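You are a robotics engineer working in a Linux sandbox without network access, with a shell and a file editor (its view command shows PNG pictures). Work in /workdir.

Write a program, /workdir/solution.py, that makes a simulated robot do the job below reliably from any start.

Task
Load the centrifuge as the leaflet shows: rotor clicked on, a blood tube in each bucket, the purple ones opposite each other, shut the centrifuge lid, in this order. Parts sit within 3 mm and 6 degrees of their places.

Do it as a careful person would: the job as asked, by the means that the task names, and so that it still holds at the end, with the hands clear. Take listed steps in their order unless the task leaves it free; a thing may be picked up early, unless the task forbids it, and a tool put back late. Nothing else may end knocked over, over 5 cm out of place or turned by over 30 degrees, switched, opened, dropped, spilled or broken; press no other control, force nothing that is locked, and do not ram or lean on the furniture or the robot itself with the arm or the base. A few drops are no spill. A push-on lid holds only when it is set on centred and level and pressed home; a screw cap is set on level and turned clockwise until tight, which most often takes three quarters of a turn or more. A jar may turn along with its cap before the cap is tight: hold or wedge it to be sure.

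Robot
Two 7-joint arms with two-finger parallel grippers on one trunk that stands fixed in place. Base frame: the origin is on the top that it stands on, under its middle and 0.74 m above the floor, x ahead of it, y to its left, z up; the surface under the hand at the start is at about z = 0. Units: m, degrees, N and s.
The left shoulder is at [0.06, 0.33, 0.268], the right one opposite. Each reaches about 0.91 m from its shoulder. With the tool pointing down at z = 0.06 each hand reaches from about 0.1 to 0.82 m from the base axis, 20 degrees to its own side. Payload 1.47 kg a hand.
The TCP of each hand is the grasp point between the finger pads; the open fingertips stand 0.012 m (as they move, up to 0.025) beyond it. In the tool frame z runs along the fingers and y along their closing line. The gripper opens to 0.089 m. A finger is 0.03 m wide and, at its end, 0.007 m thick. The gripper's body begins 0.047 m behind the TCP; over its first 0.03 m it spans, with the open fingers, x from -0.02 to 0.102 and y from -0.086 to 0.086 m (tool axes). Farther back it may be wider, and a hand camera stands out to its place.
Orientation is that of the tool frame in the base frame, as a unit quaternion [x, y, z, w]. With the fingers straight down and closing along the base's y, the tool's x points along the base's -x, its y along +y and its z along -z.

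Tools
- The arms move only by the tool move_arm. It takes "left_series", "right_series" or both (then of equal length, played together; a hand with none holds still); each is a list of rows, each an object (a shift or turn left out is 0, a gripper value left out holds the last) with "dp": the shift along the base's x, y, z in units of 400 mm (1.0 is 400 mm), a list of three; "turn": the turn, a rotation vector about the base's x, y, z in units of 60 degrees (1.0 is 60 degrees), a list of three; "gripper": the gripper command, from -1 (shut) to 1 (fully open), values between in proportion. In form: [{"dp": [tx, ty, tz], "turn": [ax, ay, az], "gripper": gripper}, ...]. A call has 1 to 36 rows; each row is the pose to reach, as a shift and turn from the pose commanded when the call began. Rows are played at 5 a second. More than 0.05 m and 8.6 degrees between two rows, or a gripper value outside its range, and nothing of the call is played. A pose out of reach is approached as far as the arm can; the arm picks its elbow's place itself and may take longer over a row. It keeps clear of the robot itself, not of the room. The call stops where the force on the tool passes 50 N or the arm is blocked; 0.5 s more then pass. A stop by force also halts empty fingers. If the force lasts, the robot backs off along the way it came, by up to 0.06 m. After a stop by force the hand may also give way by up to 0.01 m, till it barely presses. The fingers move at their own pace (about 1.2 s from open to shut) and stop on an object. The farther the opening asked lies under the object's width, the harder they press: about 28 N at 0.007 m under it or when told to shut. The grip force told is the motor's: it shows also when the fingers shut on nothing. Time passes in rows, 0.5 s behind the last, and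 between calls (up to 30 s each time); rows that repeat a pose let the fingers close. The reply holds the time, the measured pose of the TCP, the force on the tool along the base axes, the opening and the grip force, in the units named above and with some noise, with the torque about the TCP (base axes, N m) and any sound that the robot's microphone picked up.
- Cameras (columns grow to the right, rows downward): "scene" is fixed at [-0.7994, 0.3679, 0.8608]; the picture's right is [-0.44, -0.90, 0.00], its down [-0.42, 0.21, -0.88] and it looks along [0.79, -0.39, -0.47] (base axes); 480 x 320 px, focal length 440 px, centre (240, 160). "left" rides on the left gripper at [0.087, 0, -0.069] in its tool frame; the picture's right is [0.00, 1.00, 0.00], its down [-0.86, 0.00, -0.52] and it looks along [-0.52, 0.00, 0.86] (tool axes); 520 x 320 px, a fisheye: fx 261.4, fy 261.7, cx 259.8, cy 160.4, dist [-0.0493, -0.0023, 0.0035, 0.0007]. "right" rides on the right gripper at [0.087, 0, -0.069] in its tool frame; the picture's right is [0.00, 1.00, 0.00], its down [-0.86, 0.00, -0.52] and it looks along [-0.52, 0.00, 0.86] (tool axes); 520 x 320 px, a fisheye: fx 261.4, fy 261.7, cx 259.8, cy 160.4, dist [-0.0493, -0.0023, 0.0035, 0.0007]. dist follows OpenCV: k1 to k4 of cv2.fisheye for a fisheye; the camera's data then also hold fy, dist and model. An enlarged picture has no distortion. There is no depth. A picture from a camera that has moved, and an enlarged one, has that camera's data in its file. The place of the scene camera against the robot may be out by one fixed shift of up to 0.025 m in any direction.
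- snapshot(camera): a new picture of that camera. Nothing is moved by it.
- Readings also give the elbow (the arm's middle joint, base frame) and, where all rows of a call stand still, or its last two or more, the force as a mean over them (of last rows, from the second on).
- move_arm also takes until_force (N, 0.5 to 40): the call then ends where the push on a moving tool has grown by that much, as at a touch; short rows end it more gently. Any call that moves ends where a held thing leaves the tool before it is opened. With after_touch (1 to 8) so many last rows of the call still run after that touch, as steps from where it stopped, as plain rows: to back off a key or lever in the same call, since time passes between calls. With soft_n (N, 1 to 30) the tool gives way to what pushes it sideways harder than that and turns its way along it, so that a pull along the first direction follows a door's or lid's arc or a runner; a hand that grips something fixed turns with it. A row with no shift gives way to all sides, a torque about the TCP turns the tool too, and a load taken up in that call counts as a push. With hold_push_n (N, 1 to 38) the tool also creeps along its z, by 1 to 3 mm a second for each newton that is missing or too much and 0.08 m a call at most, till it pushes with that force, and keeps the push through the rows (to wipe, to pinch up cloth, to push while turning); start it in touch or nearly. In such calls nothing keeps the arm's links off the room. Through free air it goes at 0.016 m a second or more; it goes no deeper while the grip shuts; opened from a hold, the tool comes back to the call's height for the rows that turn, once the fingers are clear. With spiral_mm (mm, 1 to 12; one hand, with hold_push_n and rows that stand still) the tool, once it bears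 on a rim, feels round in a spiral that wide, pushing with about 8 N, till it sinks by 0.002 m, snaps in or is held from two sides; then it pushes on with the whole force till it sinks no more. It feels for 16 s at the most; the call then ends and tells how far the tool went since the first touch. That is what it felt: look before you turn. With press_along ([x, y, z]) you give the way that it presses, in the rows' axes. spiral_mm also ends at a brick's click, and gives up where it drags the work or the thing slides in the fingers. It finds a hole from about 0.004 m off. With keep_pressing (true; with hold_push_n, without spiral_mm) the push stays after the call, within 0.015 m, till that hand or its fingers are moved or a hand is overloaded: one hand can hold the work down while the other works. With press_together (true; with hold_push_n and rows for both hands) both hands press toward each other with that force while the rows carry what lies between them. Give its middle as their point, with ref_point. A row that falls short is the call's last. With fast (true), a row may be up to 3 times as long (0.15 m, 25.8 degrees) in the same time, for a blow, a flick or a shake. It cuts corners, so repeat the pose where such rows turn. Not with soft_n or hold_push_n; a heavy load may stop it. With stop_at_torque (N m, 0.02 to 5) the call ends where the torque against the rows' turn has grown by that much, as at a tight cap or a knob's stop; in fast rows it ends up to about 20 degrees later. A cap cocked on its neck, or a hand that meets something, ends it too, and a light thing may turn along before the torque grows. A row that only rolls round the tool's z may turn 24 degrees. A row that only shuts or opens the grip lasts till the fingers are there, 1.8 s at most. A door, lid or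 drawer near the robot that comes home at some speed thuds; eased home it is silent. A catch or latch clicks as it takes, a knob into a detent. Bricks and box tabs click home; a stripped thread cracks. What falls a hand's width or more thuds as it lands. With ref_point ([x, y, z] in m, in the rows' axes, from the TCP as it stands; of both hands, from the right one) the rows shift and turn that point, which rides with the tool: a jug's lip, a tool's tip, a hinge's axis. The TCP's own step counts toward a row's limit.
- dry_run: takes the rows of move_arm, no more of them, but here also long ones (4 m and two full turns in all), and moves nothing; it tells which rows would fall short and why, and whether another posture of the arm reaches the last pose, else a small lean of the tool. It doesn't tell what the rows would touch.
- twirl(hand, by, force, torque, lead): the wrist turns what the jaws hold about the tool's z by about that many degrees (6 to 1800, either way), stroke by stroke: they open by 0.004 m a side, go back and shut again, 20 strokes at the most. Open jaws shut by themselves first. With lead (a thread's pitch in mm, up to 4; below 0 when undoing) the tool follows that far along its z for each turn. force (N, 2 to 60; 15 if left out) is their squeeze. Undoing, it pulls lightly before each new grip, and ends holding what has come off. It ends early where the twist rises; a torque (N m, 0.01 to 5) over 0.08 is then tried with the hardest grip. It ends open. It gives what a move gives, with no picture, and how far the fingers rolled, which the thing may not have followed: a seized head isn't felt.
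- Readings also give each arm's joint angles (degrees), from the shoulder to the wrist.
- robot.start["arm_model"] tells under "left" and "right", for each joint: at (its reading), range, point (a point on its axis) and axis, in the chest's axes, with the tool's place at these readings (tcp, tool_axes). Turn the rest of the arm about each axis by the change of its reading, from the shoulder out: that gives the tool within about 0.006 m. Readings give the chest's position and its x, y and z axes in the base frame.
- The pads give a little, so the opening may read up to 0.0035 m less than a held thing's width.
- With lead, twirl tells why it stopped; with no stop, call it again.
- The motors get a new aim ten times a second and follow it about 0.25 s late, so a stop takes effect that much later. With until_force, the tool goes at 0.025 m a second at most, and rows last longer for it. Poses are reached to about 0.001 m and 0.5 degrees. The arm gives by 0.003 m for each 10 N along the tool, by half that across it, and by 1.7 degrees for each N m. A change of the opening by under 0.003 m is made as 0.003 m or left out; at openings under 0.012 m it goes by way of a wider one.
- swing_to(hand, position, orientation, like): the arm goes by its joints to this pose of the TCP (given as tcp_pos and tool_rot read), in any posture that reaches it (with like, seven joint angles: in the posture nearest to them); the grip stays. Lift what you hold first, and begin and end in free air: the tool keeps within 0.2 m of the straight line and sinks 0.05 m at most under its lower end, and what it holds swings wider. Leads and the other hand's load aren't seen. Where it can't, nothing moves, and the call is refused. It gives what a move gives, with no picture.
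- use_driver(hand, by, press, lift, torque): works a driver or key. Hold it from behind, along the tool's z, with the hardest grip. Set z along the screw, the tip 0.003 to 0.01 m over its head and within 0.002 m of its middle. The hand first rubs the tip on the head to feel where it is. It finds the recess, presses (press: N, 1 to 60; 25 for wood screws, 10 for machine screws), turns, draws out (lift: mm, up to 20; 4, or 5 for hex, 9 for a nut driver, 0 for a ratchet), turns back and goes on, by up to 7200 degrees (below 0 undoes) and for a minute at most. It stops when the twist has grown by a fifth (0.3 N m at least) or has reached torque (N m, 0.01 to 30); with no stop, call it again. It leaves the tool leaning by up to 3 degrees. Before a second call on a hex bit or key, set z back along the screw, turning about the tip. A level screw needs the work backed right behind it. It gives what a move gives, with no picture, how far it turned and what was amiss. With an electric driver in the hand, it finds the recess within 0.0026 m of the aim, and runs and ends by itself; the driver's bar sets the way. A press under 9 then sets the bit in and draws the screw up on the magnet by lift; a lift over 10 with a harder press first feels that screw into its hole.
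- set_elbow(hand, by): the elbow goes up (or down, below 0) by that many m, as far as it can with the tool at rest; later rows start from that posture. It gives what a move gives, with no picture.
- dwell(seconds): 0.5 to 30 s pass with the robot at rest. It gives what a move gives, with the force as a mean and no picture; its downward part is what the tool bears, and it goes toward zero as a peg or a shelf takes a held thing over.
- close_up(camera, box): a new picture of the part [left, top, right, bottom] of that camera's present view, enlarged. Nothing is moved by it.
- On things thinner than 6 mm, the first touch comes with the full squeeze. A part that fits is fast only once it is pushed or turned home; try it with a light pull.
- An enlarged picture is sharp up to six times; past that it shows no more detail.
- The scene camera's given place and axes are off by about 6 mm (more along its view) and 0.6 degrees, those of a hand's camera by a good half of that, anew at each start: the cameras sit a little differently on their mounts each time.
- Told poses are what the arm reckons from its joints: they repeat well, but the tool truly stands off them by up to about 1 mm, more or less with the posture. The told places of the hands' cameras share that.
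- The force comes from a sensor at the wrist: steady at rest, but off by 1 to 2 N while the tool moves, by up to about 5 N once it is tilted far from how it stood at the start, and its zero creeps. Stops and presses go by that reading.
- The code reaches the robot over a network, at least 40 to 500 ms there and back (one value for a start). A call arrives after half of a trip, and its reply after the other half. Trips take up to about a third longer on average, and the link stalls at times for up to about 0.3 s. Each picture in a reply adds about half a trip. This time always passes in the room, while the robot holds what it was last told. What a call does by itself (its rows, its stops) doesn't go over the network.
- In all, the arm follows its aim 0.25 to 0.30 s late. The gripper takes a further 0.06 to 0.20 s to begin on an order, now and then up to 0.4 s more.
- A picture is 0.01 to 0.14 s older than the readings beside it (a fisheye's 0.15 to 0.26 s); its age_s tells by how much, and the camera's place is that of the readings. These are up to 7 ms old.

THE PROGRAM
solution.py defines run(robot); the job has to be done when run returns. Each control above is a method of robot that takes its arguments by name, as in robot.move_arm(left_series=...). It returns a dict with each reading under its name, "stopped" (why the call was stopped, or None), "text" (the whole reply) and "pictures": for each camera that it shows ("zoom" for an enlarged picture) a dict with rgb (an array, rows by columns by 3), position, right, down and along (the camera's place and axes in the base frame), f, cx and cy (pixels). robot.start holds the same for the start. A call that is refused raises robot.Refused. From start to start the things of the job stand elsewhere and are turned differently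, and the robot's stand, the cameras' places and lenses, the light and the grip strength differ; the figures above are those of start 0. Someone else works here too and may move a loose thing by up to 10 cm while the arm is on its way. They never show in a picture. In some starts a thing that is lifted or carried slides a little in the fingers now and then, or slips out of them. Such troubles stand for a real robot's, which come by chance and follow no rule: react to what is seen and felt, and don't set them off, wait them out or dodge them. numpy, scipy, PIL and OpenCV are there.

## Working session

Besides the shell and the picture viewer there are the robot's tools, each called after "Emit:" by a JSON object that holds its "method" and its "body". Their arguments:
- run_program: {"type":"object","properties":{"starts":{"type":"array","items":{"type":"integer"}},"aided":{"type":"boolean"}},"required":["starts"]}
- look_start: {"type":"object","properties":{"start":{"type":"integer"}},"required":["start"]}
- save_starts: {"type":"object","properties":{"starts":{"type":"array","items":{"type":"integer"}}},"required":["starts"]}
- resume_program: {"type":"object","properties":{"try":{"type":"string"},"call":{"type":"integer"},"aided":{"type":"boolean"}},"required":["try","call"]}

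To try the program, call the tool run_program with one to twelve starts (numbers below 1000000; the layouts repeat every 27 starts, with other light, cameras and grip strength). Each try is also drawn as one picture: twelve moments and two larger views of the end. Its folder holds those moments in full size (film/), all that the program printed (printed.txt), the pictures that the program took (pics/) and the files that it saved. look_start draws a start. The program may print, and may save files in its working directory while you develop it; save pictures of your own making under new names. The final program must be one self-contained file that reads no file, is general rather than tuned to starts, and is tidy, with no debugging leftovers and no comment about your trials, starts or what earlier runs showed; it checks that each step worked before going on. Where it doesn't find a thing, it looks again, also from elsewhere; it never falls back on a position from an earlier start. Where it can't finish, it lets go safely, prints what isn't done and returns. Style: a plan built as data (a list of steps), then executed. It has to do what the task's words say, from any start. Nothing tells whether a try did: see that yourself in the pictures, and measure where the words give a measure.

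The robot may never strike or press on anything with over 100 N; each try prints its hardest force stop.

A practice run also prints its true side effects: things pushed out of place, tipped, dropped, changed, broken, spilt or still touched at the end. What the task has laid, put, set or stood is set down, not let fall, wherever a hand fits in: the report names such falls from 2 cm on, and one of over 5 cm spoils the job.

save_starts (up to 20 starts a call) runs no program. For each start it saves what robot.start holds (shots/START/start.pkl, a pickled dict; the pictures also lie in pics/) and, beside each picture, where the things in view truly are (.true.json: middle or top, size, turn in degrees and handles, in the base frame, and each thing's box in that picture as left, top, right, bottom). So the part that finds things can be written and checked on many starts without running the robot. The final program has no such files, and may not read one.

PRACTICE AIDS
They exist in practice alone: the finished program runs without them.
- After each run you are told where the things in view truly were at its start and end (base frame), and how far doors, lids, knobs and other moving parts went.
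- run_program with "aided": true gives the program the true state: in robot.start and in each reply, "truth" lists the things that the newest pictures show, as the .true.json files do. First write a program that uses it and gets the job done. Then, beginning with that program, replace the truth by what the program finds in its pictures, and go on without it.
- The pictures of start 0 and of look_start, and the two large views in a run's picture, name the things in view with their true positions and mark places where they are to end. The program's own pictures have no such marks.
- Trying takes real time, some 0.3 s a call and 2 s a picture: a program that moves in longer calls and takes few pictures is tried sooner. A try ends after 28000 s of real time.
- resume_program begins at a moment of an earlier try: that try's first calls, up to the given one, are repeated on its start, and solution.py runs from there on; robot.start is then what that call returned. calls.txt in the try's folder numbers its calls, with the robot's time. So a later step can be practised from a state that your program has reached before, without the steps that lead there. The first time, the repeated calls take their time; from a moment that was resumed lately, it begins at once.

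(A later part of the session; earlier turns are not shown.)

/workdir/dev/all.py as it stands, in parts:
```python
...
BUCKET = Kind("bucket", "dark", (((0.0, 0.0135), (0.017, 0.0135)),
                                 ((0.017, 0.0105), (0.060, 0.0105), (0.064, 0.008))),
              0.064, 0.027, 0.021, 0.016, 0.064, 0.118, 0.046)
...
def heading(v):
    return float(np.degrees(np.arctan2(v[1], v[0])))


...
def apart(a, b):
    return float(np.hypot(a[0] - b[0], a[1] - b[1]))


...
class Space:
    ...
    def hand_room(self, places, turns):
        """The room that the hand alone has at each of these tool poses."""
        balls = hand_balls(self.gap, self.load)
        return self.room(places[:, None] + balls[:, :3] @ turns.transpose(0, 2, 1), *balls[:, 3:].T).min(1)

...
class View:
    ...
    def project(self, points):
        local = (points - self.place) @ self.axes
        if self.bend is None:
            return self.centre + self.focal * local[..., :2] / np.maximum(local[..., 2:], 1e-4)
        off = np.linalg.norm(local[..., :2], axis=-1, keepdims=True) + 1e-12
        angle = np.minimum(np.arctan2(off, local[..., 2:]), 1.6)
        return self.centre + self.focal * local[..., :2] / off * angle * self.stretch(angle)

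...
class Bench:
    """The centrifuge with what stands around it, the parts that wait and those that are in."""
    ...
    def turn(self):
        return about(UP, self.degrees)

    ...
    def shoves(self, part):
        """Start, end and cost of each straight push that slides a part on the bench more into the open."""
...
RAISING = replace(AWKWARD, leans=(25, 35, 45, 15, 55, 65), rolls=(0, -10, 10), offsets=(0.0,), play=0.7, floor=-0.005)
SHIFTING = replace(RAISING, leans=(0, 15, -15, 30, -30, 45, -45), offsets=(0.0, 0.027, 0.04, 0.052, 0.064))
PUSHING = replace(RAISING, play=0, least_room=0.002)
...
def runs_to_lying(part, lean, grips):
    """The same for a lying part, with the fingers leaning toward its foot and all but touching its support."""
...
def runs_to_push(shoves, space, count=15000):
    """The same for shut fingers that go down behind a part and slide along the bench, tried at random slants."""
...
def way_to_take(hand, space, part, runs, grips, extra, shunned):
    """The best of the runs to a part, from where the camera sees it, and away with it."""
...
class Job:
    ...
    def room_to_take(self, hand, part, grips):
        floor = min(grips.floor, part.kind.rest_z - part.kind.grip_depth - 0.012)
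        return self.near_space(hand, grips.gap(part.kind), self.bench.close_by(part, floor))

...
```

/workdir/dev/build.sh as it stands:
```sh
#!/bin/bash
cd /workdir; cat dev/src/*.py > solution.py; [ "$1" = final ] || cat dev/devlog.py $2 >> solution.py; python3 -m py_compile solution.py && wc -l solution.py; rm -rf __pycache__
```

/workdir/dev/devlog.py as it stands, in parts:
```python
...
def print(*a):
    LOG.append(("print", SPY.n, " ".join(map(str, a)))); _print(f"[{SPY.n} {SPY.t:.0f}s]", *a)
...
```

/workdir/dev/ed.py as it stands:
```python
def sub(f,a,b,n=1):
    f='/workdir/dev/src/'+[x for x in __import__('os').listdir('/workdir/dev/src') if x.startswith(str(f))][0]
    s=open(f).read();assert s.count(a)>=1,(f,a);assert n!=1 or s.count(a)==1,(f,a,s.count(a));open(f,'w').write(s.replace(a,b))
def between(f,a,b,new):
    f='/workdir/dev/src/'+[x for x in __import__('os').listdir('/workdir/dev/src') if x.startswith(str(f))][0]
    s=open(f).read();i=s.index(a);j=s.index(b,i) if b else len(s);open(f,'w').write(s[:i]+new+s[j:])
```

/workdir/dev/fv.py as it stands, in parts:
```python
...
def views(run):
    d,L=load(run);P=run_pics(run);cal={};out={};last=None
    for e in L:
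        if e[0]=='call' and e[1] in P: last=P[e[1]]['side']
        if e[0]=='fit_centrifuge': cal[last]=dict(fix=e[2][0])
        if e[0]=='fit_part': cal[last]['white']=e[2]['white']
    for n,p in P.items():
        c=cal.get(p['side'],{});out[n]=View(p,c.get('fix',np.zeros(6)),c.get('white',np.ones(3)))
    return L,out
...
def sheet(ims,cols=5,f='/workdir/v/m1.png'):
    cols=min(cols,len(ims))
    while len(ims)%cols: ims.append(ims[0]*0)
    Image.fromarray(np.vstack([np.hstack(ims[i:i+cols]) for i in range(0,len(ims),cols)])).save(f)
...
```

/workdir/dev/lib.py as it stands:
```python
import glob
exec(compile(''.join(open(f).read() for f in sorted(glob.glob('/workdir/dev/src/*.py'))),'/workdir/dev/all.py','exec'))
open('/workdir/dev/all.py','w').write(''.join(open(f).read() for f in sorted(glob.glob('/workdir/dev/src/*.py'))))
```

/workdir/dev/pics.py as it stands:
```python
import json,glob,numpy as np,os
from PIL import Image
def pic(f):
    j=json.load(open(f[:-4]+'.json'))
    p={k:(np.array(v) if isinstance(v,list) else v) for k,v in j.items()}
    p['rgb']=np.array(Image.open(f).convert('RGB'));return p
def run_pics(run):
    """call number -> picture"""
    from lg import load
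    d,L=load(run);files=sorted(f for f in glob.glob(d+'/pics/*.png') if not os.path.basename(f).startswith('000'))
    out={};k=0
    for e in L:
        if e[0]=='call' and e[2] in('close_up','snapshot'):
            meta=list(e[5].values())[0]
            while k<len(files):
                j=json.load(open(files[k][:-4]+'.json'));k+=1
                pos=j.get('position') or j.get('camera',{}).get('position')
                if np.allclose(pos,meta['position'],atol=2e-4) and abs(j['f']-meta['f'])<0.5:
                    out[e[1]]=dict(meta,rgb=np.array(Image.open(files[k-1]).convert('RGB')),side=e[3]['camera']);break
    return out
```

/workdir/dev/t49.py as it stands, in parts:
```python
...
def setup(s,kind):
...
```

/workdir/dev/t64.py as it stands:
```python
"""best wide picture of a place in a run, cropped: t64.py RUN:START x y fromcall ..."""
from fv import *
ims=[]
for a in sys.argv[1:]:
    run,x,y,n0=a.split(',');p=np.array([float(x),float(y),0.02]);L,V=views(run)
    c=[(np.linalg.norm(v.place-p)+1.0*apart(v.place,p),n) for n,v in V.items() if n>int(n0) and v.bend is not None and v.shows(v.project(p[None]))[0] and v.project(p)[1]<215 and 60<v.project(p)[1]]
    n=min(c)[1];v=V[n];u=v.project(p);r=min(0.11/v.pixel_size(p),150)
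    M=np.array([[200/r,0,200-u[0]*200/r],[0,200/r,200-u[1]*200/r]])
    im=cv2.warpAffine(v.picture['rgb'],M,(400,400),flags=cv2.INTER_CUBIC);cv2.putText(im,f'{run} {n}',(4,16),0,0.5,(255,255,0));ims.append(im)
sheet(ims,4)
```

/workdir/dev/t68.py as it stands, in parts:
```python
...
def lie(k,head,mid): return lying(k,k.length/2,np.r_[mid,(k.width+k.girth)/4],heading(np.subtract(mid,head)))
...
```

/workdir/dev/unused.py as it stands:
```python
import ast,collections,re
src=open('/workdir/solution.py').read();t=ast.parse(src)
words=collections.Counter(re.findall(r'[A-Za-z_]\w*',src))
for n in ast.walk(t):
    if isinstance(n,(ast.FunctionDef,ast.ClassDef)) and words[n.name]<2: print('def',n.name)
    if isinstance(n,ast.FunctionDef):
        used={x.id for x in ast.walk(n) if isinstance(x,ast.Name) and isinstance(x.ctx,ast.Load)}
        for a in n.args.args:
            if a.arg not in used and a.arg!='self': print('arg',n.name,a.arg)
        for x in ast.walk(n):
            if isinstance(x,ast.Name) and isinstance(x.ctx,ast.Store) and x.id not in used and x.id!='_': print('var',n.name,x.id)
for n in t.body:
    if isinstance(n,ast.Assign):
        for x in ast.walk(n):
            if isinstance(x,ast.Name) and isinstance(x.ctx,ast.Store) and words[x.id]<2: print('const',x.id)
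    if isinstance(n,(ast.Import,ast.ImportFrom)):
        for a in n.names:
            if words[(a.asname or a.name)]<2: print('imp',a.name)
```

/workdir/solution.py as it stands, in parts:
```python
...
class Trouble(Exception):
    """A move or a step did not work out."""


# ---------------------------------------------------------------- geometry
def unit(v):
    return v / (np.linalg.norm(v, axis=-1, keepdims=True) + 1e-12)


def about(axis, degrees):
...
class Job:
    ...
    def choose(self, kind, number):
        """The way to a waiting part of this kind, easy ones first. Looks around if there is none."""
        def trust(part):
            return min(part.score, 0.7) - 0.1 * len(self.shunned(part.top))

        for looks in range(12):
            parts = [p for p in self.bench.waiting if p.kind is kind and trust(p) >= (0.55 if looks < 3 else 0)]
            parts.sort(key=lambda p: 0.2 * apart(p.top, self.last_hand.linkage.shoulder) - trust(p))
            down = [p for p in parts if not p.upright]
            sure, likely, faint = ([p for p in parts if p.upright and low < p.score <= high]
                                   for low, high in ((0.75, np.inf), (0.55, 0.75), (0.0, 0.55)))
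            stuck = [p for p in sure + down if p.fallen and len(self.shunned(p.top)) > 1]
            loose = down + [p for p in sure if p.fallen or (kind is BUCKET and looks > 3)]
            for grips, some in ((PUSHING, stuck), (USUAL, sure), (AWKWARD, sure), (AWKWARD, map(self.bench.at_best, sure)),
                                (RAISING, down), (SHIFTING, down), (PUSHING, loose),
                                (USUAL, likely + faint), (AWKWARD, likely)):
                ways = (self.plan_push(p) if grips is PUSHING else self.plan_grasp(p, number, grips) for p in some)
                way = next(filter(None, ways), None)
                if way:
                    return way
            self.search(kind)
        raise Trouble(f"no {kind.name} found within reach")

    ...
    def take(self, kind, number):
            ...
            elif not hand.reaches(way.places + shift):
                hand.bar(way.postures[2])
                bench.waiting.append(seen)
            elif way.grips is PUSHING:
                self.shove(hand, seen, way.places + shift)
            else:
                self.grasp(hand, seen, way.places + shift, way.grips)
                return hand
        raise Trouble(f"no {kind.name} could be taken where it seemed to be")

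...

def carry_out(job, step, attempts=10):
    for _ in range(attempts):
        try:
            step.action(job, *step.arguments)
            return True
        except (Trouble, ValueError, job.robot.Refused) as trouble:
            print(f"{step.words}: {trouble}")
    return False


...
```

```bash
cd /workdir/dev; sed -n 285,470p src/3_see.py
```

```text
def fit_leaning(view, bucket, gap):
    """The fit of a bucket that leans on something, with its mouth near this one's."""
    freedoms = [(shift, STILL, 0.01) for shift in np.eye(3)] + [(STILL, axis, 15) for axis in (X, Y)]
    leans = [bucket.axes] + [about(axis, tilt) for axis in compass(np.arange(0.0, 360.0, 45)) for tilt in (18, 38)]
    fits = [fit_part(view, replace(bucket, axes=axes), freedoms, gap, edges_of(BUCKET)) for axes in leans]
    return best_fit(fit for fit in fits if fit[0].upright and fit[0].at(BUCKET.length)[2] > -0.008)


def fit_fallen(view, guess, reach, gap, supports):
    """The fit of a part that shows within reach of the guess, however it lies or stands.

    supports(place) gives the heights on which something may rest at a place.
    """
    kind, middle = guess.kind, guess.kind.tinted_length / 2
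    sight = unit(guess.at(middle) - view.place)
    fits = [fit_leaning(view, guess, gap)] if kind is BUCKET and guess.upright else []

    def likely(parts):
        return [p for p in parts if np.linalg.norm(np.cross(p.at(middle) - view.place, sight)) < reach]

    def borne(parts, support):
        return [p for p in parts if support in supports(p.at(kind.length / 2))][:3]

    for support in (0.0, BUCKET_RACK_Z, TUBE_RACK_Z):
        fits += [fit_lying(view, part, gap) for part in borne(likely(spot_lying(view, kind, support)), support)]
        standing = likely(spot_standing(view, kind, kind.rest_z + support)) if kind is BUCKET or not support else []
        standing = [part for part, share in (fit_upright(view, p, 0.015, gap) for p in standing[:3]) if share > 0.3]
        fits += [fit_part(view, part, ON_THE_LEVEL, gap, edges_of(kind), (0.0012, 0.0008))
                 for part in borne(standing, support)]
        fits += [fit_leaning(view, part, gap) for part in standing[:1] if kind is BUCKET]
    return best_fit(fit for fit in fits if fit[1] and has_tint(view, fit[0]))


def fit_held(view, held, gap, wary):
    """The fit of a part in the fingers. It may have slid; that it has tipped takes more proof unless wary."""
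    kind, across = held.kind, view.tool_turn[:, 1]
    pads = held.at(kind.grip_depth - PAD_BACK)

    def fit(slide, pitch=None):
        turn = about(across, pitch or 0.0)
        start = held.carried(pads - turn @ (pads + slide * held.axes[:, 2]), turn)
        freedoms = [(across, STILL, 0.0004), (start.axes[:, 2], STILL, 0.005)]
        if pitch is not None:
            freedoms += [(STILL, across, 4), (STILL, np.cross(across, start.axes[:, 2]), 3)]
        return fit_part(view, start, freedoms, gap, edges_of(kind))

    straight = best_fit(fit(slide) for slide in (0.0, 0.005, -0.005, 0.01))
    if kind in TUBES or (straight[1] > 0.75 and not wary):
        return straight
    tipped = best_fit(fit(slide, pitch) for slide in (0.0, 0.006) for pitch in PITCHES)
    return tipped if tipped[1] > straight[1] + (0.0 if wary else 0.14) else straight


def turn_rotor(view, rotor):
    """The rotor turned about its axis to where its rings show best."""
    def sharpness(trial):
        points, normals = ring_marks(view, trial)
        pixels, step = view.project(points), normals * max(1.5, 0.001 / view.pixel_size(rotor.top))
        jump = np.abs(view.sample("light", pixels + step) - view.sample("light", pixels - step))
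        return np.minimum(jump, 0.3)[view.shows(pixels)].sum()

    return max((replace(rotor, axes=rotor.axes @ about(UP, a)) for a in np.arange(-30, 30, 1.5)),
               key=sharpness)


def contrast(view, tint, inner, outer):
    """How far the tint at the inner points stands above that at the outer ones, place by place."""
    pixels = view.project(np.stack(inner + outer, 1))
    values = view.sample(tint, pixels)
    inside, outside = np.sort(values[:, :len(inner)], 1), np.sort(values[:, len(inner):], 1)
    above = 0.5 * (inside[:, 0] + inside.mean(1) - outside[:, -2] - outside.mean(1))
    return np.where((inside[:, 1] - outside[:, -2] > 0.4 * above) & view.shows(pixels).all(1), above, 0)


def blur_margin(view, points):
    return np.maximum(0.004, 2.5 * np.linalg.norm(points - view.place, axis=1) / view.focal[0])[:, None]


def standing_scores(view, kind, tops):
    """How much a part of this kind standing with its top at each place stands out."""
    radius, depth = kind.width / 2, kind.tinted_length
    away = unit((tops - view.place) * [1, 1, 0])
    across, clear = np.cross(UP, away), radius + blur_margin(view, tops)
    inner = [tops - share * depth * UP for share in (0.0, 0.25, 0.5, 0.8)]
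    inner += [tops + 0.6 * radius * d for d in (away, across, -across)]
    outer = [tops + clear * (np.cos(a) * away + np.sin(a) * across) for a in np.radians([-90, -45, 0, 45, 90])]
    low = tops - 0.7 * depth * UP
    outer += [low + (clear + 0.002) * across, low - (clear + 0.002) * across]
    if kind in (BUCKET, ROTOR):
        outer.append(tops - depth * UP - (clear + 0.004) * away)
    return contrast(view, kind.tint, inner, outer)


def lying_scores(view, kind, middles, toward):
    """How much a part lying this way stands out, with the middle of its tinted length at each place."""
    radius, half = kind.width / 2, kind.tinted_length / 2
    along, rays, clear = compass(toward), unit(middles - view.place), blur_margin(view, middles)
    across = unit(np.cross(rays, along))
    end = half + clear + radius * np.tan(np.arcsin(np.abs(rays @ along)))[:, None]
    inner, outer = ([middles + s * half * along + side * aside * across for s in (-0.7, 0, 0.7) for side in (-1, 1)]
                    for aside in (0.5 * radius, radius + clear))
    scores = contrast(view, kind.tint, inner, outer + [middles - end * along, middles + end * along])
    if kind is BUCKET:
        return scores
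    glass = middles + np.linspace(0.014, 0.068, 12)[:, None, None] * along
    inside = np.array([view.value("light", glass + aside * across) for aside in (-0.004, 0, 0.004)])
    left, right = (view.value("light", glass + side * (0.0065 + clear) * across) for side in (-1, 1))
    unlike = np.maximum(inside - np.maximum(left, right), np.minimum(left, right) - inside)
    return np.tanh(2 * scores) * (0.3 + np.tanh(5 * np.maximum(unlike, 0)).mean((0, 1)))


def tinted_places(view, kind, z, spacing):
    """Places at this height that the picture shows in the tint of this kind."""
    image = view.channel(kind.tint)
    tinted = (image > np.median(image) + 0.25) & (view.channel("colour") < GREY) if kind is BUCKET else image > 0.2
    pixels = np.argwhere(tinted)[:, ::-1] + 0.5
    places = view.on_level(pixels[view.shows(pixels)], z)
    places = places[np.linalg.norm(places - view.place, axis=1) < 0.8]
    return places[np.unique(np.round(places[:, :2] / spacing), axis=0, return_index=True)[1]]


def peaks(places, scores, spacing):
    """The numbers of the places that score well and better than those around them, best first."""
    found, scores = [], scores.copy()
    while len(found) < 20 and len(scores) and scores.max() > 0.3:
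        found.append(scores.argmax())
        scores[np.linalg.norm(places - places[found[-1]], axis=1) < spacing] = 0
    return found


def spot_standing(view, kind, top_z):
    """The parts of this kind that seem to stand with their tops at this height, best first."""
    tops = tinted_places(view, kind, top_z, 0.0015)
    scores, doubts = standing_scores(view, kind, tops), 0.006 + 0.02 * np.linalg.norm(tops - view.place, axis=1)
    return [Part(kind, tops[i], np.eye(3), scores[i], doubts[i]) for i in peaks(tops, scores, 1.1 * kind.width)]


def spot_lying(view, kind, support):
    """The parts of this kind that seem to lie on a support of this height, best first."""
    middles = tinted_places(view, kind, support + (kind.width + kind.girth) / 4, kind.width / 7)
    headings = np.arange(0.0, 180.0, 10) if kind is BUCKET else np.arange(0.0, 360.0, 5)
    scores = np.array([lying_scores(view, kind, middles, toward) for toward in headings])
    return [lying(kind, kind.tinted_length / 2, middles[i], headings[scores[:, i].argmax()], scores[:, i].max())
            for i in peaks(middles, scores.max(0), 0.5 * kind.width)]


def spot_holes(view):
    """The places of what looks like a hole in the top of the white rack."""
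    pixels = np.array(list(product(*(np.arange(1.0, side, 2) for side in view.size))))
    places = view.on_level(pixels[view.shows(pixels)], BUCKET_RACK_Z)
    places, ring = places[np.linalg.norm(places - view.place, axis=1) < 0.5], compass(np.arange(0, 360, 45.0))
    scores = contrast(view, "dark", [places + 0.008 * d for d in ring], [places + 0.0145 * d for d in ring])
    holes = places[peaks(places, 2 * scores, 0.02)]
    light, colour = (np.median(view.value(tint, holes[:, None] + 0.017 * ring), 1) for tint in ("light", "colour"))
    return holes[(colour < GREY) & (light > light.max(initial=0) - 0.25)]


def like_a_hole(view, bucket, bench_light):
    """From 0 to 1: how much a seeming bucket is ringed by white, as a hole in a rack is."""
    middle = view.on_level(view.project(bucket.at(0.02)), BUCKET_RACK_Z)
    ring = view.value("light", middle + 0.021 * compass(np.arange(0, 360, 30.0)))
    return float(np.clip((np.percentile(ring, 25) - bench_light) / 0.25, 0, 1))


def is_dark(view, bucket):
    """Whether the top of a seeming bucket is darker than most of the picture."""
    face = view.value("light", bucket.top + 0.0113 * compass(np.arange(0, 360, 20.0)))
    return np.median(face) < np.median(view.channel("light")) - 0.15


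def spot_bowl(view):
    """The likeliest place of the bowl in a picture (white around a dark hollow), and its score."""
    cell, pad = 0.004, 32
    xs, ys = (view.place[i] + np.arange(-0.8, 0.8, cell) for i in (0, 1))
    grid = np.stack([*np.meshgrid(xs, ys, indexing="ij"), np.full((len(xs), len(ys)), RIM_Z)], -1)
    pixels = view.project(grid)
    light = np.where(view.shows(pixels), view.sample("light", pixels), np.nan)

    def shifted(offset):
        i, j = np.round(offset[:2] / cell).astype(int) + pad
        return light[i:i + len(xs) - 2 * pad, j:j + len(ys) - 2 * pad]

    rim = np.mean([np.nan_to_num(np.clip(shifted(0.114 * d) - shifted(0.097 * d), -0.4, 0.4))
                   for d in compass(np.arange(0, 360, 10.0))], 0)
    middles = grid[pad:-pad, pad:-pad]
```

```bash
cd /workdir/dev; cat t68.py | cut -c1-220; sed -n 1,30p mock.py | cut -c1-200; python3 t64.py 038:270021,0.164,0.249,205
```

```text
"""planning of recoveries with racks"""
from t49 import *
def racks(job):
    B=job.bench;c=B.spindle+B.turn@[-0.245,-0.090,0];B.note_racks(c+RACK_HOLES@B.turn.T)
def recover(job,part):
    B=job.bench;B.waiting.append(part);out=[];k=part.kind
    try:
        for _ in range(5):
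            w=job.choose(k,5);h=w.hand;h.gap=w.grips.gap(k);job.approach(h,w.postures);B.waiting=[p for p in B.waiting if not p.same_as(w.goal)]
            tag='U' if w.grips is USUAL else 'A' if w.grips is AWKWARD else 'R' if w.grips is RAISING else 'S' if w.grips is SHIFTING else 'P'
            out.append(f"{h.side[0]}{tag}{lean_of(w.turns[0])}/{np.degrees(np.arcsin(w.turns[0][2,1])):.0f}:{w.cost:.0f}")
            if tag=='P':
                d=w.places[-2]-w.places[2];d=unit(d)*(np.linalg.norm(d)-0.03);out.append(f'>{heading(d):.0f},{np.linalg.norm(d):.2f}');put(h,w.postures[-1])
                B.waiting.append(replace(w.goal,top=w.goal.top+d));continue
            h.gap=k.width;h.load=gripped(w.goal,w.places[2],w.turns[2]);put(h,w.postures[-1])
            v=job.plan_seating(h,h.load,5);done=bool(v);v=v or job.plan_standing(h,h.load) or job.plan_laying(h,h.load)
            out.append(('seat' if done else 'stand' if v.goal.upright else 'lay')+str(lean_of(v.turns[0])))
            job.approach(h,v.postures);h.load=None;put(h,v.postures[0])
            if done: break
            B.waiting.append(v.goal)
    except Trouble as e: out.append('!!'+str(e))
    return ' '.join(out)
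def lie(k,head,mid): return lying(k,k.length/2,np.r_[mid,(k.width+k.girth)/4],heading(np.subtract(mid,head)))
def lean(top,t,h): return Part(BUCKET,np.array(top),about(compass(h+90.),t),1.0)
CASES=[(0,lambda:lie(BUCKET,(0.089,-0.117),(0.066,-0.139))),(0,lambda:lie(RED,(0.226,-0.116),(0.207,-0.152))),(5,lambda:lie(BUCKET,(0.308,0.0175),(0.298,-0.014))),
 (8,lambda:lie(BUCKET,(0.164,-0.184),(0.142,-0.161))),(10,lambda:lie(RED,(0.105,-0.108),(0.093,-0.147))),(14,lambda:lie(BUCKET,(0.173,-0.212),(0.158,-0.186))),
 (12,lambda:lean((0.146,0.087,0.059),28,-118)),(21,lambda:lean((0.227,0.429,0.087),39,-91)),(19,lambda:lie(RED,(0.293,-0.091),(0.316,-0.058))),(19,lambda:lie(RED,(0.339,-0.025),(0.316,-0.058)))]
if __name__=='__main__':
  if sys.argv[1]=='c':
    for s,f in CASES[int(sys.argv[2])::2]:
        p=f();job,P=setup(s,p.kind);racks(job);t0=time.time();B=job.bench
        print(s,p.kind.name[:3],len(B.racks),np.round(distance_to(B.close_by(None,-1),p.spine[[0,3,-1]]),3),recover(job,p),f'{time.time()-t0:.0f}s',flush=True)
  else:
    rng=np.random.default_rng(int(sys.argv[1]))
    for s in range(int(sys.argv[1])%2,27,2):
        for kind in (BUCKET,RED):
            job,P=setup(s,kind);racks(job);B=job.bench
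            while 1:
                src=rng.choice([p for p in P if p.kind is kind]);m=src.top+rng.uniform()*(B.spindle-src.top)+rng.normal(0,0.05,3)
                part=lying(kind,kind.length/2,level(m,(kind.width+kind.girth)/4),rng.uniform(0,360))
                if kind.width/2-0.001<distance_to(B.close_by(None,-1)+B.housing(),part.spine).min()<0.025: break
            t0=time.time();print(s,kind.name[:3],(m[:2]*1000).round(),np.round(distance_to(B.close_by(None,-1),part.spine[[0,3,-1]])*1000),recover(job,part),f'{time.time()-t0:.0f}s',flush=True)
"""offline planner test: perception replaced by the truth, motion by ideal kinematics"""
import sys,time; sys.path.insert(0,'/workdir/dev')
from lib import *
import vis
class Mock:
    class Refused(Exception): pass
    def __init__(s,start): s.start=start; s.swings=0; s.travel=0
def fake(job):
    def swing(h,q):
        job.robot.swings+=1; job.robot.travel+=np.degrees(np.abs(q-h.posture).max())
        p,r=h.linkage.tool(q[None]);h.place,h.turn,h.posture=p[0],r[0],q;h.aim=(p[0],r[0]);h.stopped=None;return True
    for h in job.hands: h.swing=lambda q,h=h:swing(h,q)
def put(h,q):
    p,r=h.linkage.tool(q[None]);h.place,h.turn,h.posture=p[0],r[0],q
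def lean_of(R): return round(float(np.degrees(np.arcsin(R[2,0]))))
def trial(s,seed=None):
    d=vis.start(s);c,r,b=vis.cframe(s);c=c+0.012*b;T=vis.truth(s)
    job=Job(Mock(d));fake(job);B=job.bench=Bench(c,heading(r));out=[];t0=time.process_time()
    for hand in sorted(job.hands,key=lambda h:apart(h.linkage.shoulder,c)):
        P=rolls_over(hand,job.far_space(hand,job.column(job.other(hand))),c+RIM_Z*UP)
        if P is None: out.append(hand.side[0].upper()+'-');continue
        job.approach(hand,P);put(hand,P[-1]);hand.spindle=c;out.append(hand.side[0].upper()+str(round(np.degrees(np.arccos(-hand.turn[2,2]+-1e-9)))))
    for t in T:
        k={'rotor':ROTOR,'bucket':BUCKET,'blood tube':RED}.get(t['name'])
        if k: B.waiting.append(Part(k,level(t['centre'],k.rest_z),np.eye(3),1.0))
    B.rotor_degrees=B.degrees
    def nosearch(*a): raise Trouble('unreachable '+str([p.top[:2].round(3) for p in B.waiting if p.kind is k]))
    job.search=nosearch
    for k in (ROTOR,BUCKET,RED):
        n=0
```

View /workdir/v/m1.png

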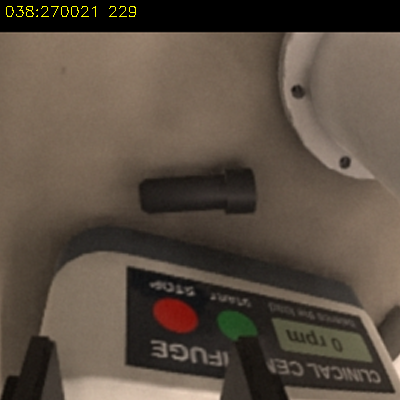

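```bash
cd /workdir/dev; sed -n 1,16p t49.py | cut -c1-220; cat > t76.py <<'EOF'
from t68 import *
job,P=setup(21,BUCKET);B=job.bench;print(B.spindle,B.degrees)
p=lie(BUCKET,(0.1532,0.2791),(0.164,0.249));B.waiting.append(p)
sh=B.shoves(p);print(len(sh),[(round(heading(e-s)),round(apart(s,e),2),round(c,1)) for s,e,c in sh])
for h in job.workers:
    sp=job.room_to_take(h,p,PUSHING);t0=time.time()
    if sh:
        pl,tu,co=runs_to_push(sh,sp);r=np.array([sp.hand_room(pl[:,k],tu) for k in range(pl.shape[1])])
        print(h.side,np.sort(r.min(0))[::-1][[0,10,100,500]].round(3),r[:,r.min(0).argmax()].round(3),way_to_take(h,sp,p,(pl,tu,co),PUSHING,0,()).cost)
    for g in (RAISING,SHIFTING):
        sp=job.room_to_take(h,p,g);o=[]
        for lean in g.leans:
            pl,tu,co=runs_to_lying(p,lean,g);o.append((lean,round(float(np.min([sp.hand_room(pl[:,k],tu) for k in range(pl.shape[1])],0).max()),3),round(way_to_take(h,sp,p,(pl,tu,co),g,0,()).cost,1)))
        print('  ',o)
EOF
timeout 500 python3 t76.py; cat > t77.py <<'EOF'
from fv import *
L,V=views('038:270021')
cal=[e for e in L if e[0]=='fit_centrifuge'][0][2]
b=Bench(cal[1],cal[2]);t=b.spindle+b.turn@[0,-0.143,0.06];c=[]
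for n,v in V.items():
    if v.size[0]==520:
        u=v.project(t[None])[0];e=(v.place-b.spindle)@b.turn
        if 100<u[0]<420 and 50<u[1]<230 and e[1]<-0.18: c.append((np.linalg.norm(v.place-t),n,e.round(2)))
c.sort(key=lambda x:x[0]);ims=[]
for _,n,e in c[:6]:
    v=V[n];x=np.linspace(-.13,.13,520);z=np.linspace(.13,0,260)
    g=np.stack(np.broadcast_arrays(x[None,:],-0.145,z[:,None]),-1)
    u=v.project(b.spindle+g.reshape(-1,3)@b.turn.T).reshape(260,520,2).astype(np.float32)-0.5
    im=cv2.remap(v.picture['rgb'],u[...,0],u[...,1],cv2.INTER_CUBIC);im[::40,::4]=255;im[::4,20::40]=255
    cv2.putText(im,f'{n} {e}',(4,16),0,0.45,(0,0,255));ims.append(im)
sheet(ims,3)
EOF
python3 t77.py
```

```text
"""planning of recoveries"""
from mock import *
def setup(s,kind):
    d=vis.start(s);c,r,b=vis.cframe(s);c=c+0.012*b;T=vis.truth(s)
    job=Job(Mock(d));fake(job);B=job.bench=Bench(c,heading(r));B.rotor_degrees=B.degrees
    for hand in job.hands:
        if rolls_over(hand,job.far_space(hand,job.column(job.other(hand))),c+RIM_Z*UP) is not None: hand.spindle=c
    job.last_hand=job.hands[0]
    P=[Part(k,level(t['centre'],k.rest_z),np.eye(3),1.0) for t in T for k in [{'rotor':ROTOR,'bucket':BUCKET,'blood tube':RED}.get(t['name'])] if k and t['tilt']<10]
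    P.sort(key=lambda p:p.kind is not ROTOR)
    if kind is BUCKET: B.vacated=[p for p in P if p.kind is not RED];B.waiting=[p for p in P if p.kind is RED]
    else: tubes=[p for p in P if p.kind is RED];B.vacated=[p for p in P if p not in tubes[:2]];B.waiting=[replace(p,kind=PURPLE) for p in tubes[:2]]
    B.seated=[B.seat(ROTOR,0,c)]+[B.seat(BUCKET,n,c) for n in range(5 if kind is BUCKET else 6)]+([B.seat(RED,n,c) for n in(1,2,4)] if kind is RED else [])
    def nosearch(*a): raise Trouble('unreachable')
    job.search=nosearch
    return job,P
[0.345 0.3   0.   ] -90.0
14 [(-105, 0.09, np.float32(1.7)), (-120, 0.12, 2.0), (-105, 0.13, 2.0), (-98, 0.09, np.float32(2.2)), (-90, 0.13, np.float32(2.3)), (-143, 0.15, 2.8), (-128, 0.16, 2.8), (-112, 0.17, 2.8), (-98, 0.17, 2.8), (-83, 0.17, 2.8), (-90, 0.09, np.float32(2.9)), (-83, 0.13, np.float32(3.6)), (-75, 0.17, np.float32(3.7)), (-143, 0.11, np.float32(3.7))]
left [-0.006 -0.019 -0.034 -0.051] [ 0.036 -0.006 -0.006  0.009  0.02   0.009  0.145] inf
   [(25, -0.058, inf), (35, -0.069, inf), (45, -0.074, inf), (15, -0.059, inf), (55, -0.094, inf), (65, -0.11, inf)]
   [(0, -0.037, inf), (15, -0.053, inf), (-15, -0.051, inf), (30, -0.058, inf), (-30, -0.067, inf), (45, -0.072, inf), (-45, -0.065, inf)]
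right [-0.006 -0.019 -0.034 -0.051] [ 0.002 -0.006 -0.006  0.009  0.02   0.009  0.109] inf
   [(25, -0.058, inf), (35, -0.069, inf), (45, -0.074, inf), (15, -0.059, inf), (55, -0.094, inf), (65, -0.11, inf)]
   [(0, -0.037, inf), (15, -0.053, inf), (-15, -0.051, inf), (30, -0.058, inf), (-30, -0.067, inf), (45, -0.072, inf), (-45, -0.065, inf)]
```

View /workdir/v/m1.png

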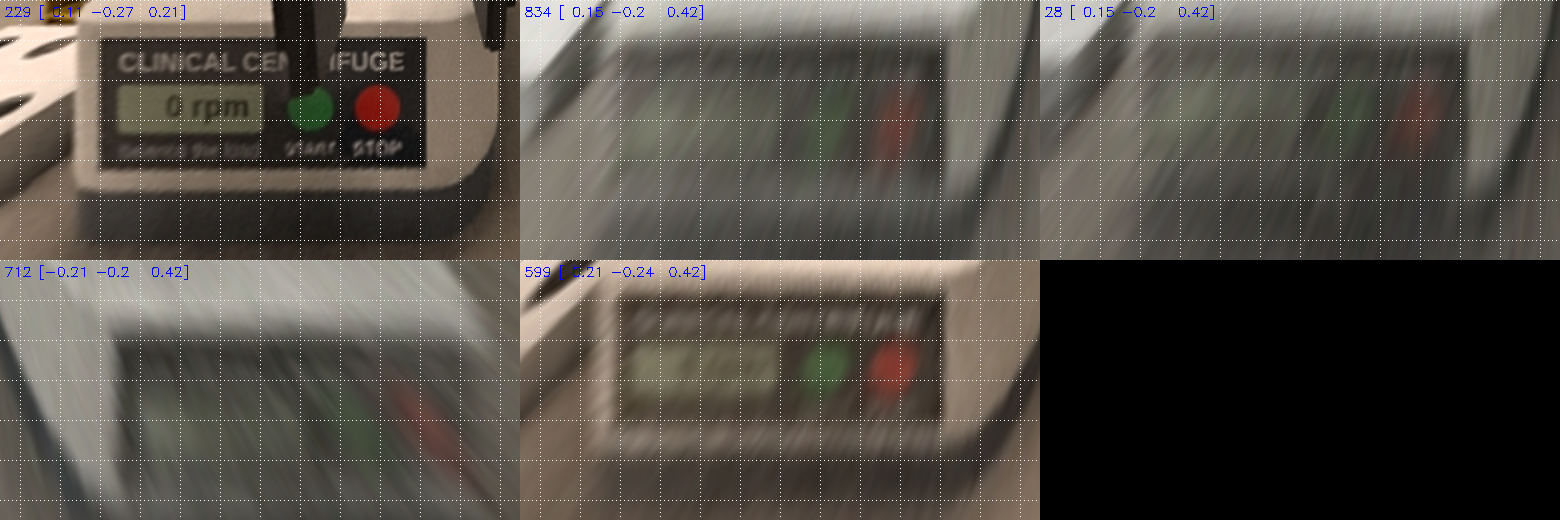

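```bash
cd /workdir/dev; for a in "270021 195 201" "270021 100 109" "270016 24 58" "270004 28 50"; do set -- $a; echo == $a; python3 lg.py 038:$1 $2 $3 | grep -v "waiting\|close_up\|snapshot\|dry_run" | sed 's/head pan.*\]//' | cut -c1-170; done
```

```text
== 270021 195 201
195 334s r move_ [131.6 253.9 73.2] F[0.3 0.4 -0.5] g41.0 13r [-3 18 -61]until_force=6 
196 336s r move_ [131.5 253.9 73.4] F[0.2 0.4 0.1] g26.9 1r  
197 337s r move_ [135.4 236.2 183.7] F[0.3 0.4 -0.9] g26.5 6r [3 -18 110] 
198 339s l swing [-113.2 303.5 631.3] F[1.0 0.4 -0.2] g37.8 q[76 -38 40 55 0 145 -2] dq0 
199 340s r swing [149.5 158.0 388.7] F[0.3 0.2 -0.7] g26.5 q[78 -12 -1 110 9 63 132] dq0 
200 342s r swing [170.4 176.0 370.2] F[0.6 0.7 -1.2] g0.0 q[76 3 -3 92 10 79 96] dq93 STOP stopped (right hand): the held thing left the tool; the commanded pose is now t
201 343s r move_ [169.8 176.0 371.5] F[0.4 0.3 -0.5] g0.0 1r  
  ## hang a bucket in ring 6: the bucket slipped out of the fingers
== 270021 100 109
   fit bucket up [313.3 714.2 64.0] d [3.9 1.1 0.0] tilt 0.0 share 0.90
103 157s l move_ [313.5 714.4 134.4] F[0.1 -0.1 0.4] g53.0 1r [4 1 -0] 
104 160s l move_ [313.3 714.5 72.0] F[0.4 0.2 0.7] g53.0 14r [0 0 -63]until_force=6 
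105 162s l move_ [313.2 713.9 71.3] F[0.3 0.0 0.7] g26.1 1r  
106 164s l move_ [313.1 714.1 181.7] F[0.2 0.1 0.1] g26.1 7r [0 0 110] 
107 166s l swing [359.0 460.3 330.7] F[0.4 0.2 0.2] g19.1 q[-22 -30 -2 128 -1 82 -118] dq2 heard: thud
108 167s l swing [359.0 460.9 330.3] F[0.3 0.1 0.5] g0.0 q[-22 -30 -2 128 -1 82 -118] dq23 STOP stopped (left hand): the held thing left the tool; the commanded pose is n
109 167s l move_ [359.1 460.9 330.5] F[0.4 0.1 0.5] g0.0 1r  
  ## hang a bucket in ring 3: the bucket slipped out of the fingers
== 270016 24 58
24 41s l swing [-227.1 314.2 703.2] F[-0.2 -0.3 0.4] g88.8 q[107 -29 40 53 4 116 133] dq5 
25 43s r swing [128.6 -104.2 547.5] F[0.0 -0.1 -0.1] g88.8 q[54 -38 14 95 -2 112 134] dq4 
26 44s r swing [299.5 -330.4 329.8] F[0.0 -0.1 0.3] g88.8 q[10 -37 0 132 -10 97 140] dq0 
   chosen rotor [470 -408] right 0.5 lean 0
28 46s r move_ [299.6 -330.3 329.7] F[0.0 0.0 0.1] g54.0 1r  
29 48s r swing [469.4 -408.0 135.0] F[0.4 0.0 0.2] g54.0 q[-8 -2 -2 136 -0 46 139] dq2 
   fit rotor up [470.7 -404.6 56.0] d [1.0 3.2 0.0] tilt 0.0 share 0.78
33 50s r move_ [470.1 -404.7 134.5] F[0.0 -0.2 0.2] g54.0 1r [1 3 -0] 
34 54s r move_ [470.6 -404.8 58.2] F[0.2 -0.3 0.3] g54.0 17r [0 0 -77]until_force=6 
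35 56s r move_ [470.6 -404.8 58.0] F[0.0 -0.1 0.2] g0.0 1r  
36 57s r move_ [470.6 -404.8 58.0] F[0.1 -0.3 0.4] g54.0 1r  
37 59s r move_ [470.4 -404.6 135.1] F[-0.1 -0.2 0.0] g54.0 5r [0 0 77] 
  ## click the rotor on: the fingers missed the rotor
   chosen rotor [412 -423] right 0.3 lean 0
39 60s r move_ [470.5 -404.6 134.9] F[0.1 -0.4 0.2] g54.0 1r  
40 62s r swing [469.8 -405.3 184.6] F[0.2 -0.2 0.2] g54.0 q[-8 -7 -2 132 -0 55 140] dq0 
41 63s r swing [411.9 -423.6 135.3] F[0.0 -0.1 0.1] g54.0 q[-13 -12 -2 146 -0 46 106] dq2 
   fit rotor up [410.0 -422.0 56.0] d [-2.2 1.3 0.0] tilt 0.0 share 0.79
45 65s r move_ [410.3 -421.9 134.9] F[0.2 -0.1 0.2] g54.0 1r [-2 1 -0] 
46 68s r move_ [410.1 -421.7 57.8] F[0.0 -0.1 0.3] g54.0 16r [0 0 -77]until_force=6 
47 70s r move_ [409.9 -421.7 57.7] F[-0.2 0.0 0.4] g27.6 1r  
48 72s r move_ [409.2 -422.0 160.1] F[-0.1 0.1 0.3] g0.0 6r [0 0 110] STOP stopped in row 6 (right hand): the held thing left the tool; the commanded pose is now the meas
49 72s r move_ [409.4 -422.0 160.1] F[0.1 -0.2 0.3] g0.0 1r  
  ## click the rotor on: the rotor slipped out of the fingers
50 74s r move_ [409.4 -422.0 160.0] F[0.0 0.0 0.3] g50.1 1r  
51 76s r swing [385.9 -179.9 240.4] F[0.2 -0.2 0.4] g50.1 q[26 -22 -1 136 -1 65 130] dq2 
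52 77s r swing [386.4 -180.1 227.6] F[0.0 -0.2 0.3] g50.1 q[26 -21 -1 138 -1 63 130] dq1 
   fit rotor up [386.2 -180.3 136.0] d [0.0 0.0 0.0] tilt 0.0 share 0.00
  > search
54 79s r swing [459.7 -329.6 329.8] F[0.1 0.0 0.3] g50.1 q[8 -7 -2 107 -10 91 137] dq2 
   chosen rotor [406 -407] right 2.3 lean -8
56 82s r move_ [459.8 -329.4 329.7] F[0.1 0.1 0.3] g54.0 1r  
57 84s r swing [403.5 -416.3 134.8] F[0.2 -0.2 0.2] g54.0 q[-18 -14 -0 148 11 47 79] dq0 
== 270004 28 50
28 55s r move_ [298.9 -330.2 330.1] F[-0.2 -0.5 -0.6] g54.0 1r  
29 57s r swing [461.6 -594.5 134.6] F[0.0 0.3 0.2] g54.0 q[-27 9 -7 122 2 50 145] dq7 
   fit rotor up [465.1 -596.6 56.0] d [2.1 -2.4 0.0] tilt 0.0 share 0.79
33 59s r move_ [463.9 -596.0 135.3] F[0.1 0.5 0.0] g54.0 1r [2 -2 -0] 
34 64s r move_ [464.4 -596.5 57.2] F[0.2 -0.2 0.0] g54.0 17r [0 0 -77]until_force=6 
35 65s r move_ [464.3 -596.3 57.5] F[0.0 0.5 0.2] g28.1 1r  
36 68s r move_ [464.6 -596.3 167.6] F[0.3 0.2 -0.3] g0.0 7r [0 0 110] STOP stopped in row 7 (right hand): the held thing left the tool; the commanded pose is now the meas
37 69s r move_ [464.6 -596.4 167.7] F[0.2 -0.1 -0.2] g0.0 1r  
  ## click the rotor on: the rotor slipped out of the fingers
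38 71s r move_ [464.6 -596.4 167.6] F[0.2 0.1 -0.2] g50.0 1r  
39 73s r swing [385.3 -253.0 228.5] F[0.5 0.0 0.0] g50.0 q[11 -26 2 142 1 64 118] dq2 
   fit rotor up [385.3 -252.0 136.0] d [0.0 0.0 0.0] tilt 0.0 share 0.00
  > search
41 76s r swing [423.0 -497.9 330.0] F[-0.4 -0.7 -0.8] g50.0 q[-16 -18 -0 120 -15 77 87] dq0 
   chosen rotor [442 -542] right 0.7 lean 0
43 80s r move_ [422.8 -499.3 330.0] F[-0.3 -0.5 -1.0] g54.0 1r  
44 81s r swing [441.7 -542.6 135.4] F[0.1 -0.6 0.5] g54.0 q[-22 1 -7 132 0 47 106] dq7 
   fit rotor up [441.7 -539.5 56.0] d [-0.2 2.7 0.0] tilt 0.0 share 0.79
48 84s r move_ [441.7 -539.7 135.3] F[0.3 -0.2 0.3] g54.0 1r [-0 3 -0] 
49 88s r move_ [441.8 -539.0 57.5] F[0.1 0.1 0.2] g54.0 17r [0 0 -77]until_force=6 
50 90s r move_ [442.0 -539.1 57.9] F[-0.2 0.4 0.2] g27.5 1r  
```

```bash
cd /workdir/dev; cp -r src src_038; cat > /tmp/e.py <<'EOF'
from ed import *
sub(1,'''    """A move or a step did not work out."""
''','''    """A move or a step did not work out."""
    weight = 1           # how many of a step's attempts it uses up


class Fruitless(Trouble):
    """A long search has come to nothing."""
    weight = 3
''')
sub(7,'raise Trouble(f"no {kind.name} found within reach")','raise Fruitless(f"no {kind.name} found within reach")')
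sub(7,'raise Trouble(f"no {kind.name} could be taken where it seemed to be")','raise Fruitless(f"no {kind.name} could be taken where it seemed to be")')
sub(7,'''def carry_out(job, step, attempts=10):
    for _ in range(attempts):
''','''def carry_out(job, step, attempts=14):
    while attempts > 0:
''')
sub(7,'''            print(f"{step.words}: {trouble}")
''','''            print(f"{step.words}: {trouble}")
            attempts -= getattr(trouble, "weight", 1)
''')
EOF
PYTHONPATH=. python3 /tmp/e.py; ./build.sh final; python3 unused.py; awk 'length>120{print FILENAME": "FNR": "length}' src/*.py; grep -n "#" ../solution.py | grep -iv "^[0-9]*:# ---" | cut -c1-150; grep -n "open(\|pickle\|truth\|LOG\|SPY" ../solution.py | grep -v "hand.open\|def open" 
```

```text
2248 solution.py
def __bool__
src/5_bench.py: 40: 121
src/7_job.py: 330: 123
21:# The centrifuge's frame lies on the bench under the spindle: x along the hinge, y toward it.
24:CONE = ((0.080, 0.020), (0.036, 0.030))          # height and radius of its top and foot
29:MOUTH_RADIUS = 0.009                             # of a bucket
30:RACKED_Z = 0.070                                 # of a bucket's top when it stands in its rack
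32:RACK_HALF = (0.075, 0.045)                       # of either rack's length and width
34:PAD_BACK = 0.008                                 # from the fingertips to where the pads bear
35:LOW_THINGS_Z = 0.036                             # the hands keep above an empty rack
36:WALL_BEHIND, WALL_BESIDE = 0.43, 0.81            # the arms stay on this side of the walls
43:    tint: str            # the picture channel in which it stands out
44:    outline: tuple       # (depth, radius) pairs of each convex piece that has this tint
46:    width: float         # of its head, where it is gripped
47:    girth: float         # its width below the head
48:    grip_depth: float    # how far down the fingertips may reach
49:    rest_z: float        # height of its top where it waits
50:    seat_z: float        # height of its top in the centrifuge
51:    plunge: float        # how far it sinks from where its foot meets its seat
78:    score: float = 0.0       # how clearly it was seen
79:    doubt: float = 0.0       # how far off its place may be
111:    weight = 1           # how many of a step's attempts it uses up
194:# The room around the middle of the mast and each arm's foot that the robot keeps its arms out of.
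475:GREY = 0.35              # a bucket shows less colour than this
1061:        self.spindle = None      # where this hand's own camera finds the spindle
1062:        self.load = None         # the part that it holds, in the tool's frame
1063:        self.barred = np.zeros((0, 7))       # postures that the robot has refused
1186:        self.racks = {}          # those that have been found, by their heights
1345:    leans: tuple         # about the closing line
1346:    rolls: tuple         # across it: a bucket tips along in part as the fingers shut
1347:    offsets: tuple       # of the pads from the part's head: toward the camera, or along it if it lies
1348:    rise: float          # of the pads above their usual place
1349:    retreats: tuple      # how far the part is lifted, and then drawn back along the tool
1350:    swivels: tuple       # of the elbow
1351:    play: float          # of the open fingers, as a share of the usual; none if they stay shut
1352:    floor: float         # the height that the hand keeps above
1380:    goal: Part = None        # the part that it leads to, or the place for the load
1587:# Where a part is tried that will not go in: shifts along the pads and across them.
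1600:        self.visits = []         # the numbers of the vantages that have been looked from
1601:        self.failures = []       # place and tool turn of each look or grasp that came to nothing
1602:        self.raisable = {}       # for spots to lay a part on: whether it can be raised from there
1603:        self.in_doubt = False    # whether the seat at hand may be filled already
1613:    # ------------------------------------------------------------ getting about
1699:    # ------------------------------------------------------------ finding things
1845:    # ------------------------------------------------------------ taking a part
2009:    # ------------------------------------------------------------ putting a part in its place
2044:                self.sink(hand, at[2])       # it is wedged in its place, and settles once it is let go
2140:    # ------------------------------------------------------------ the lid, and the end
```

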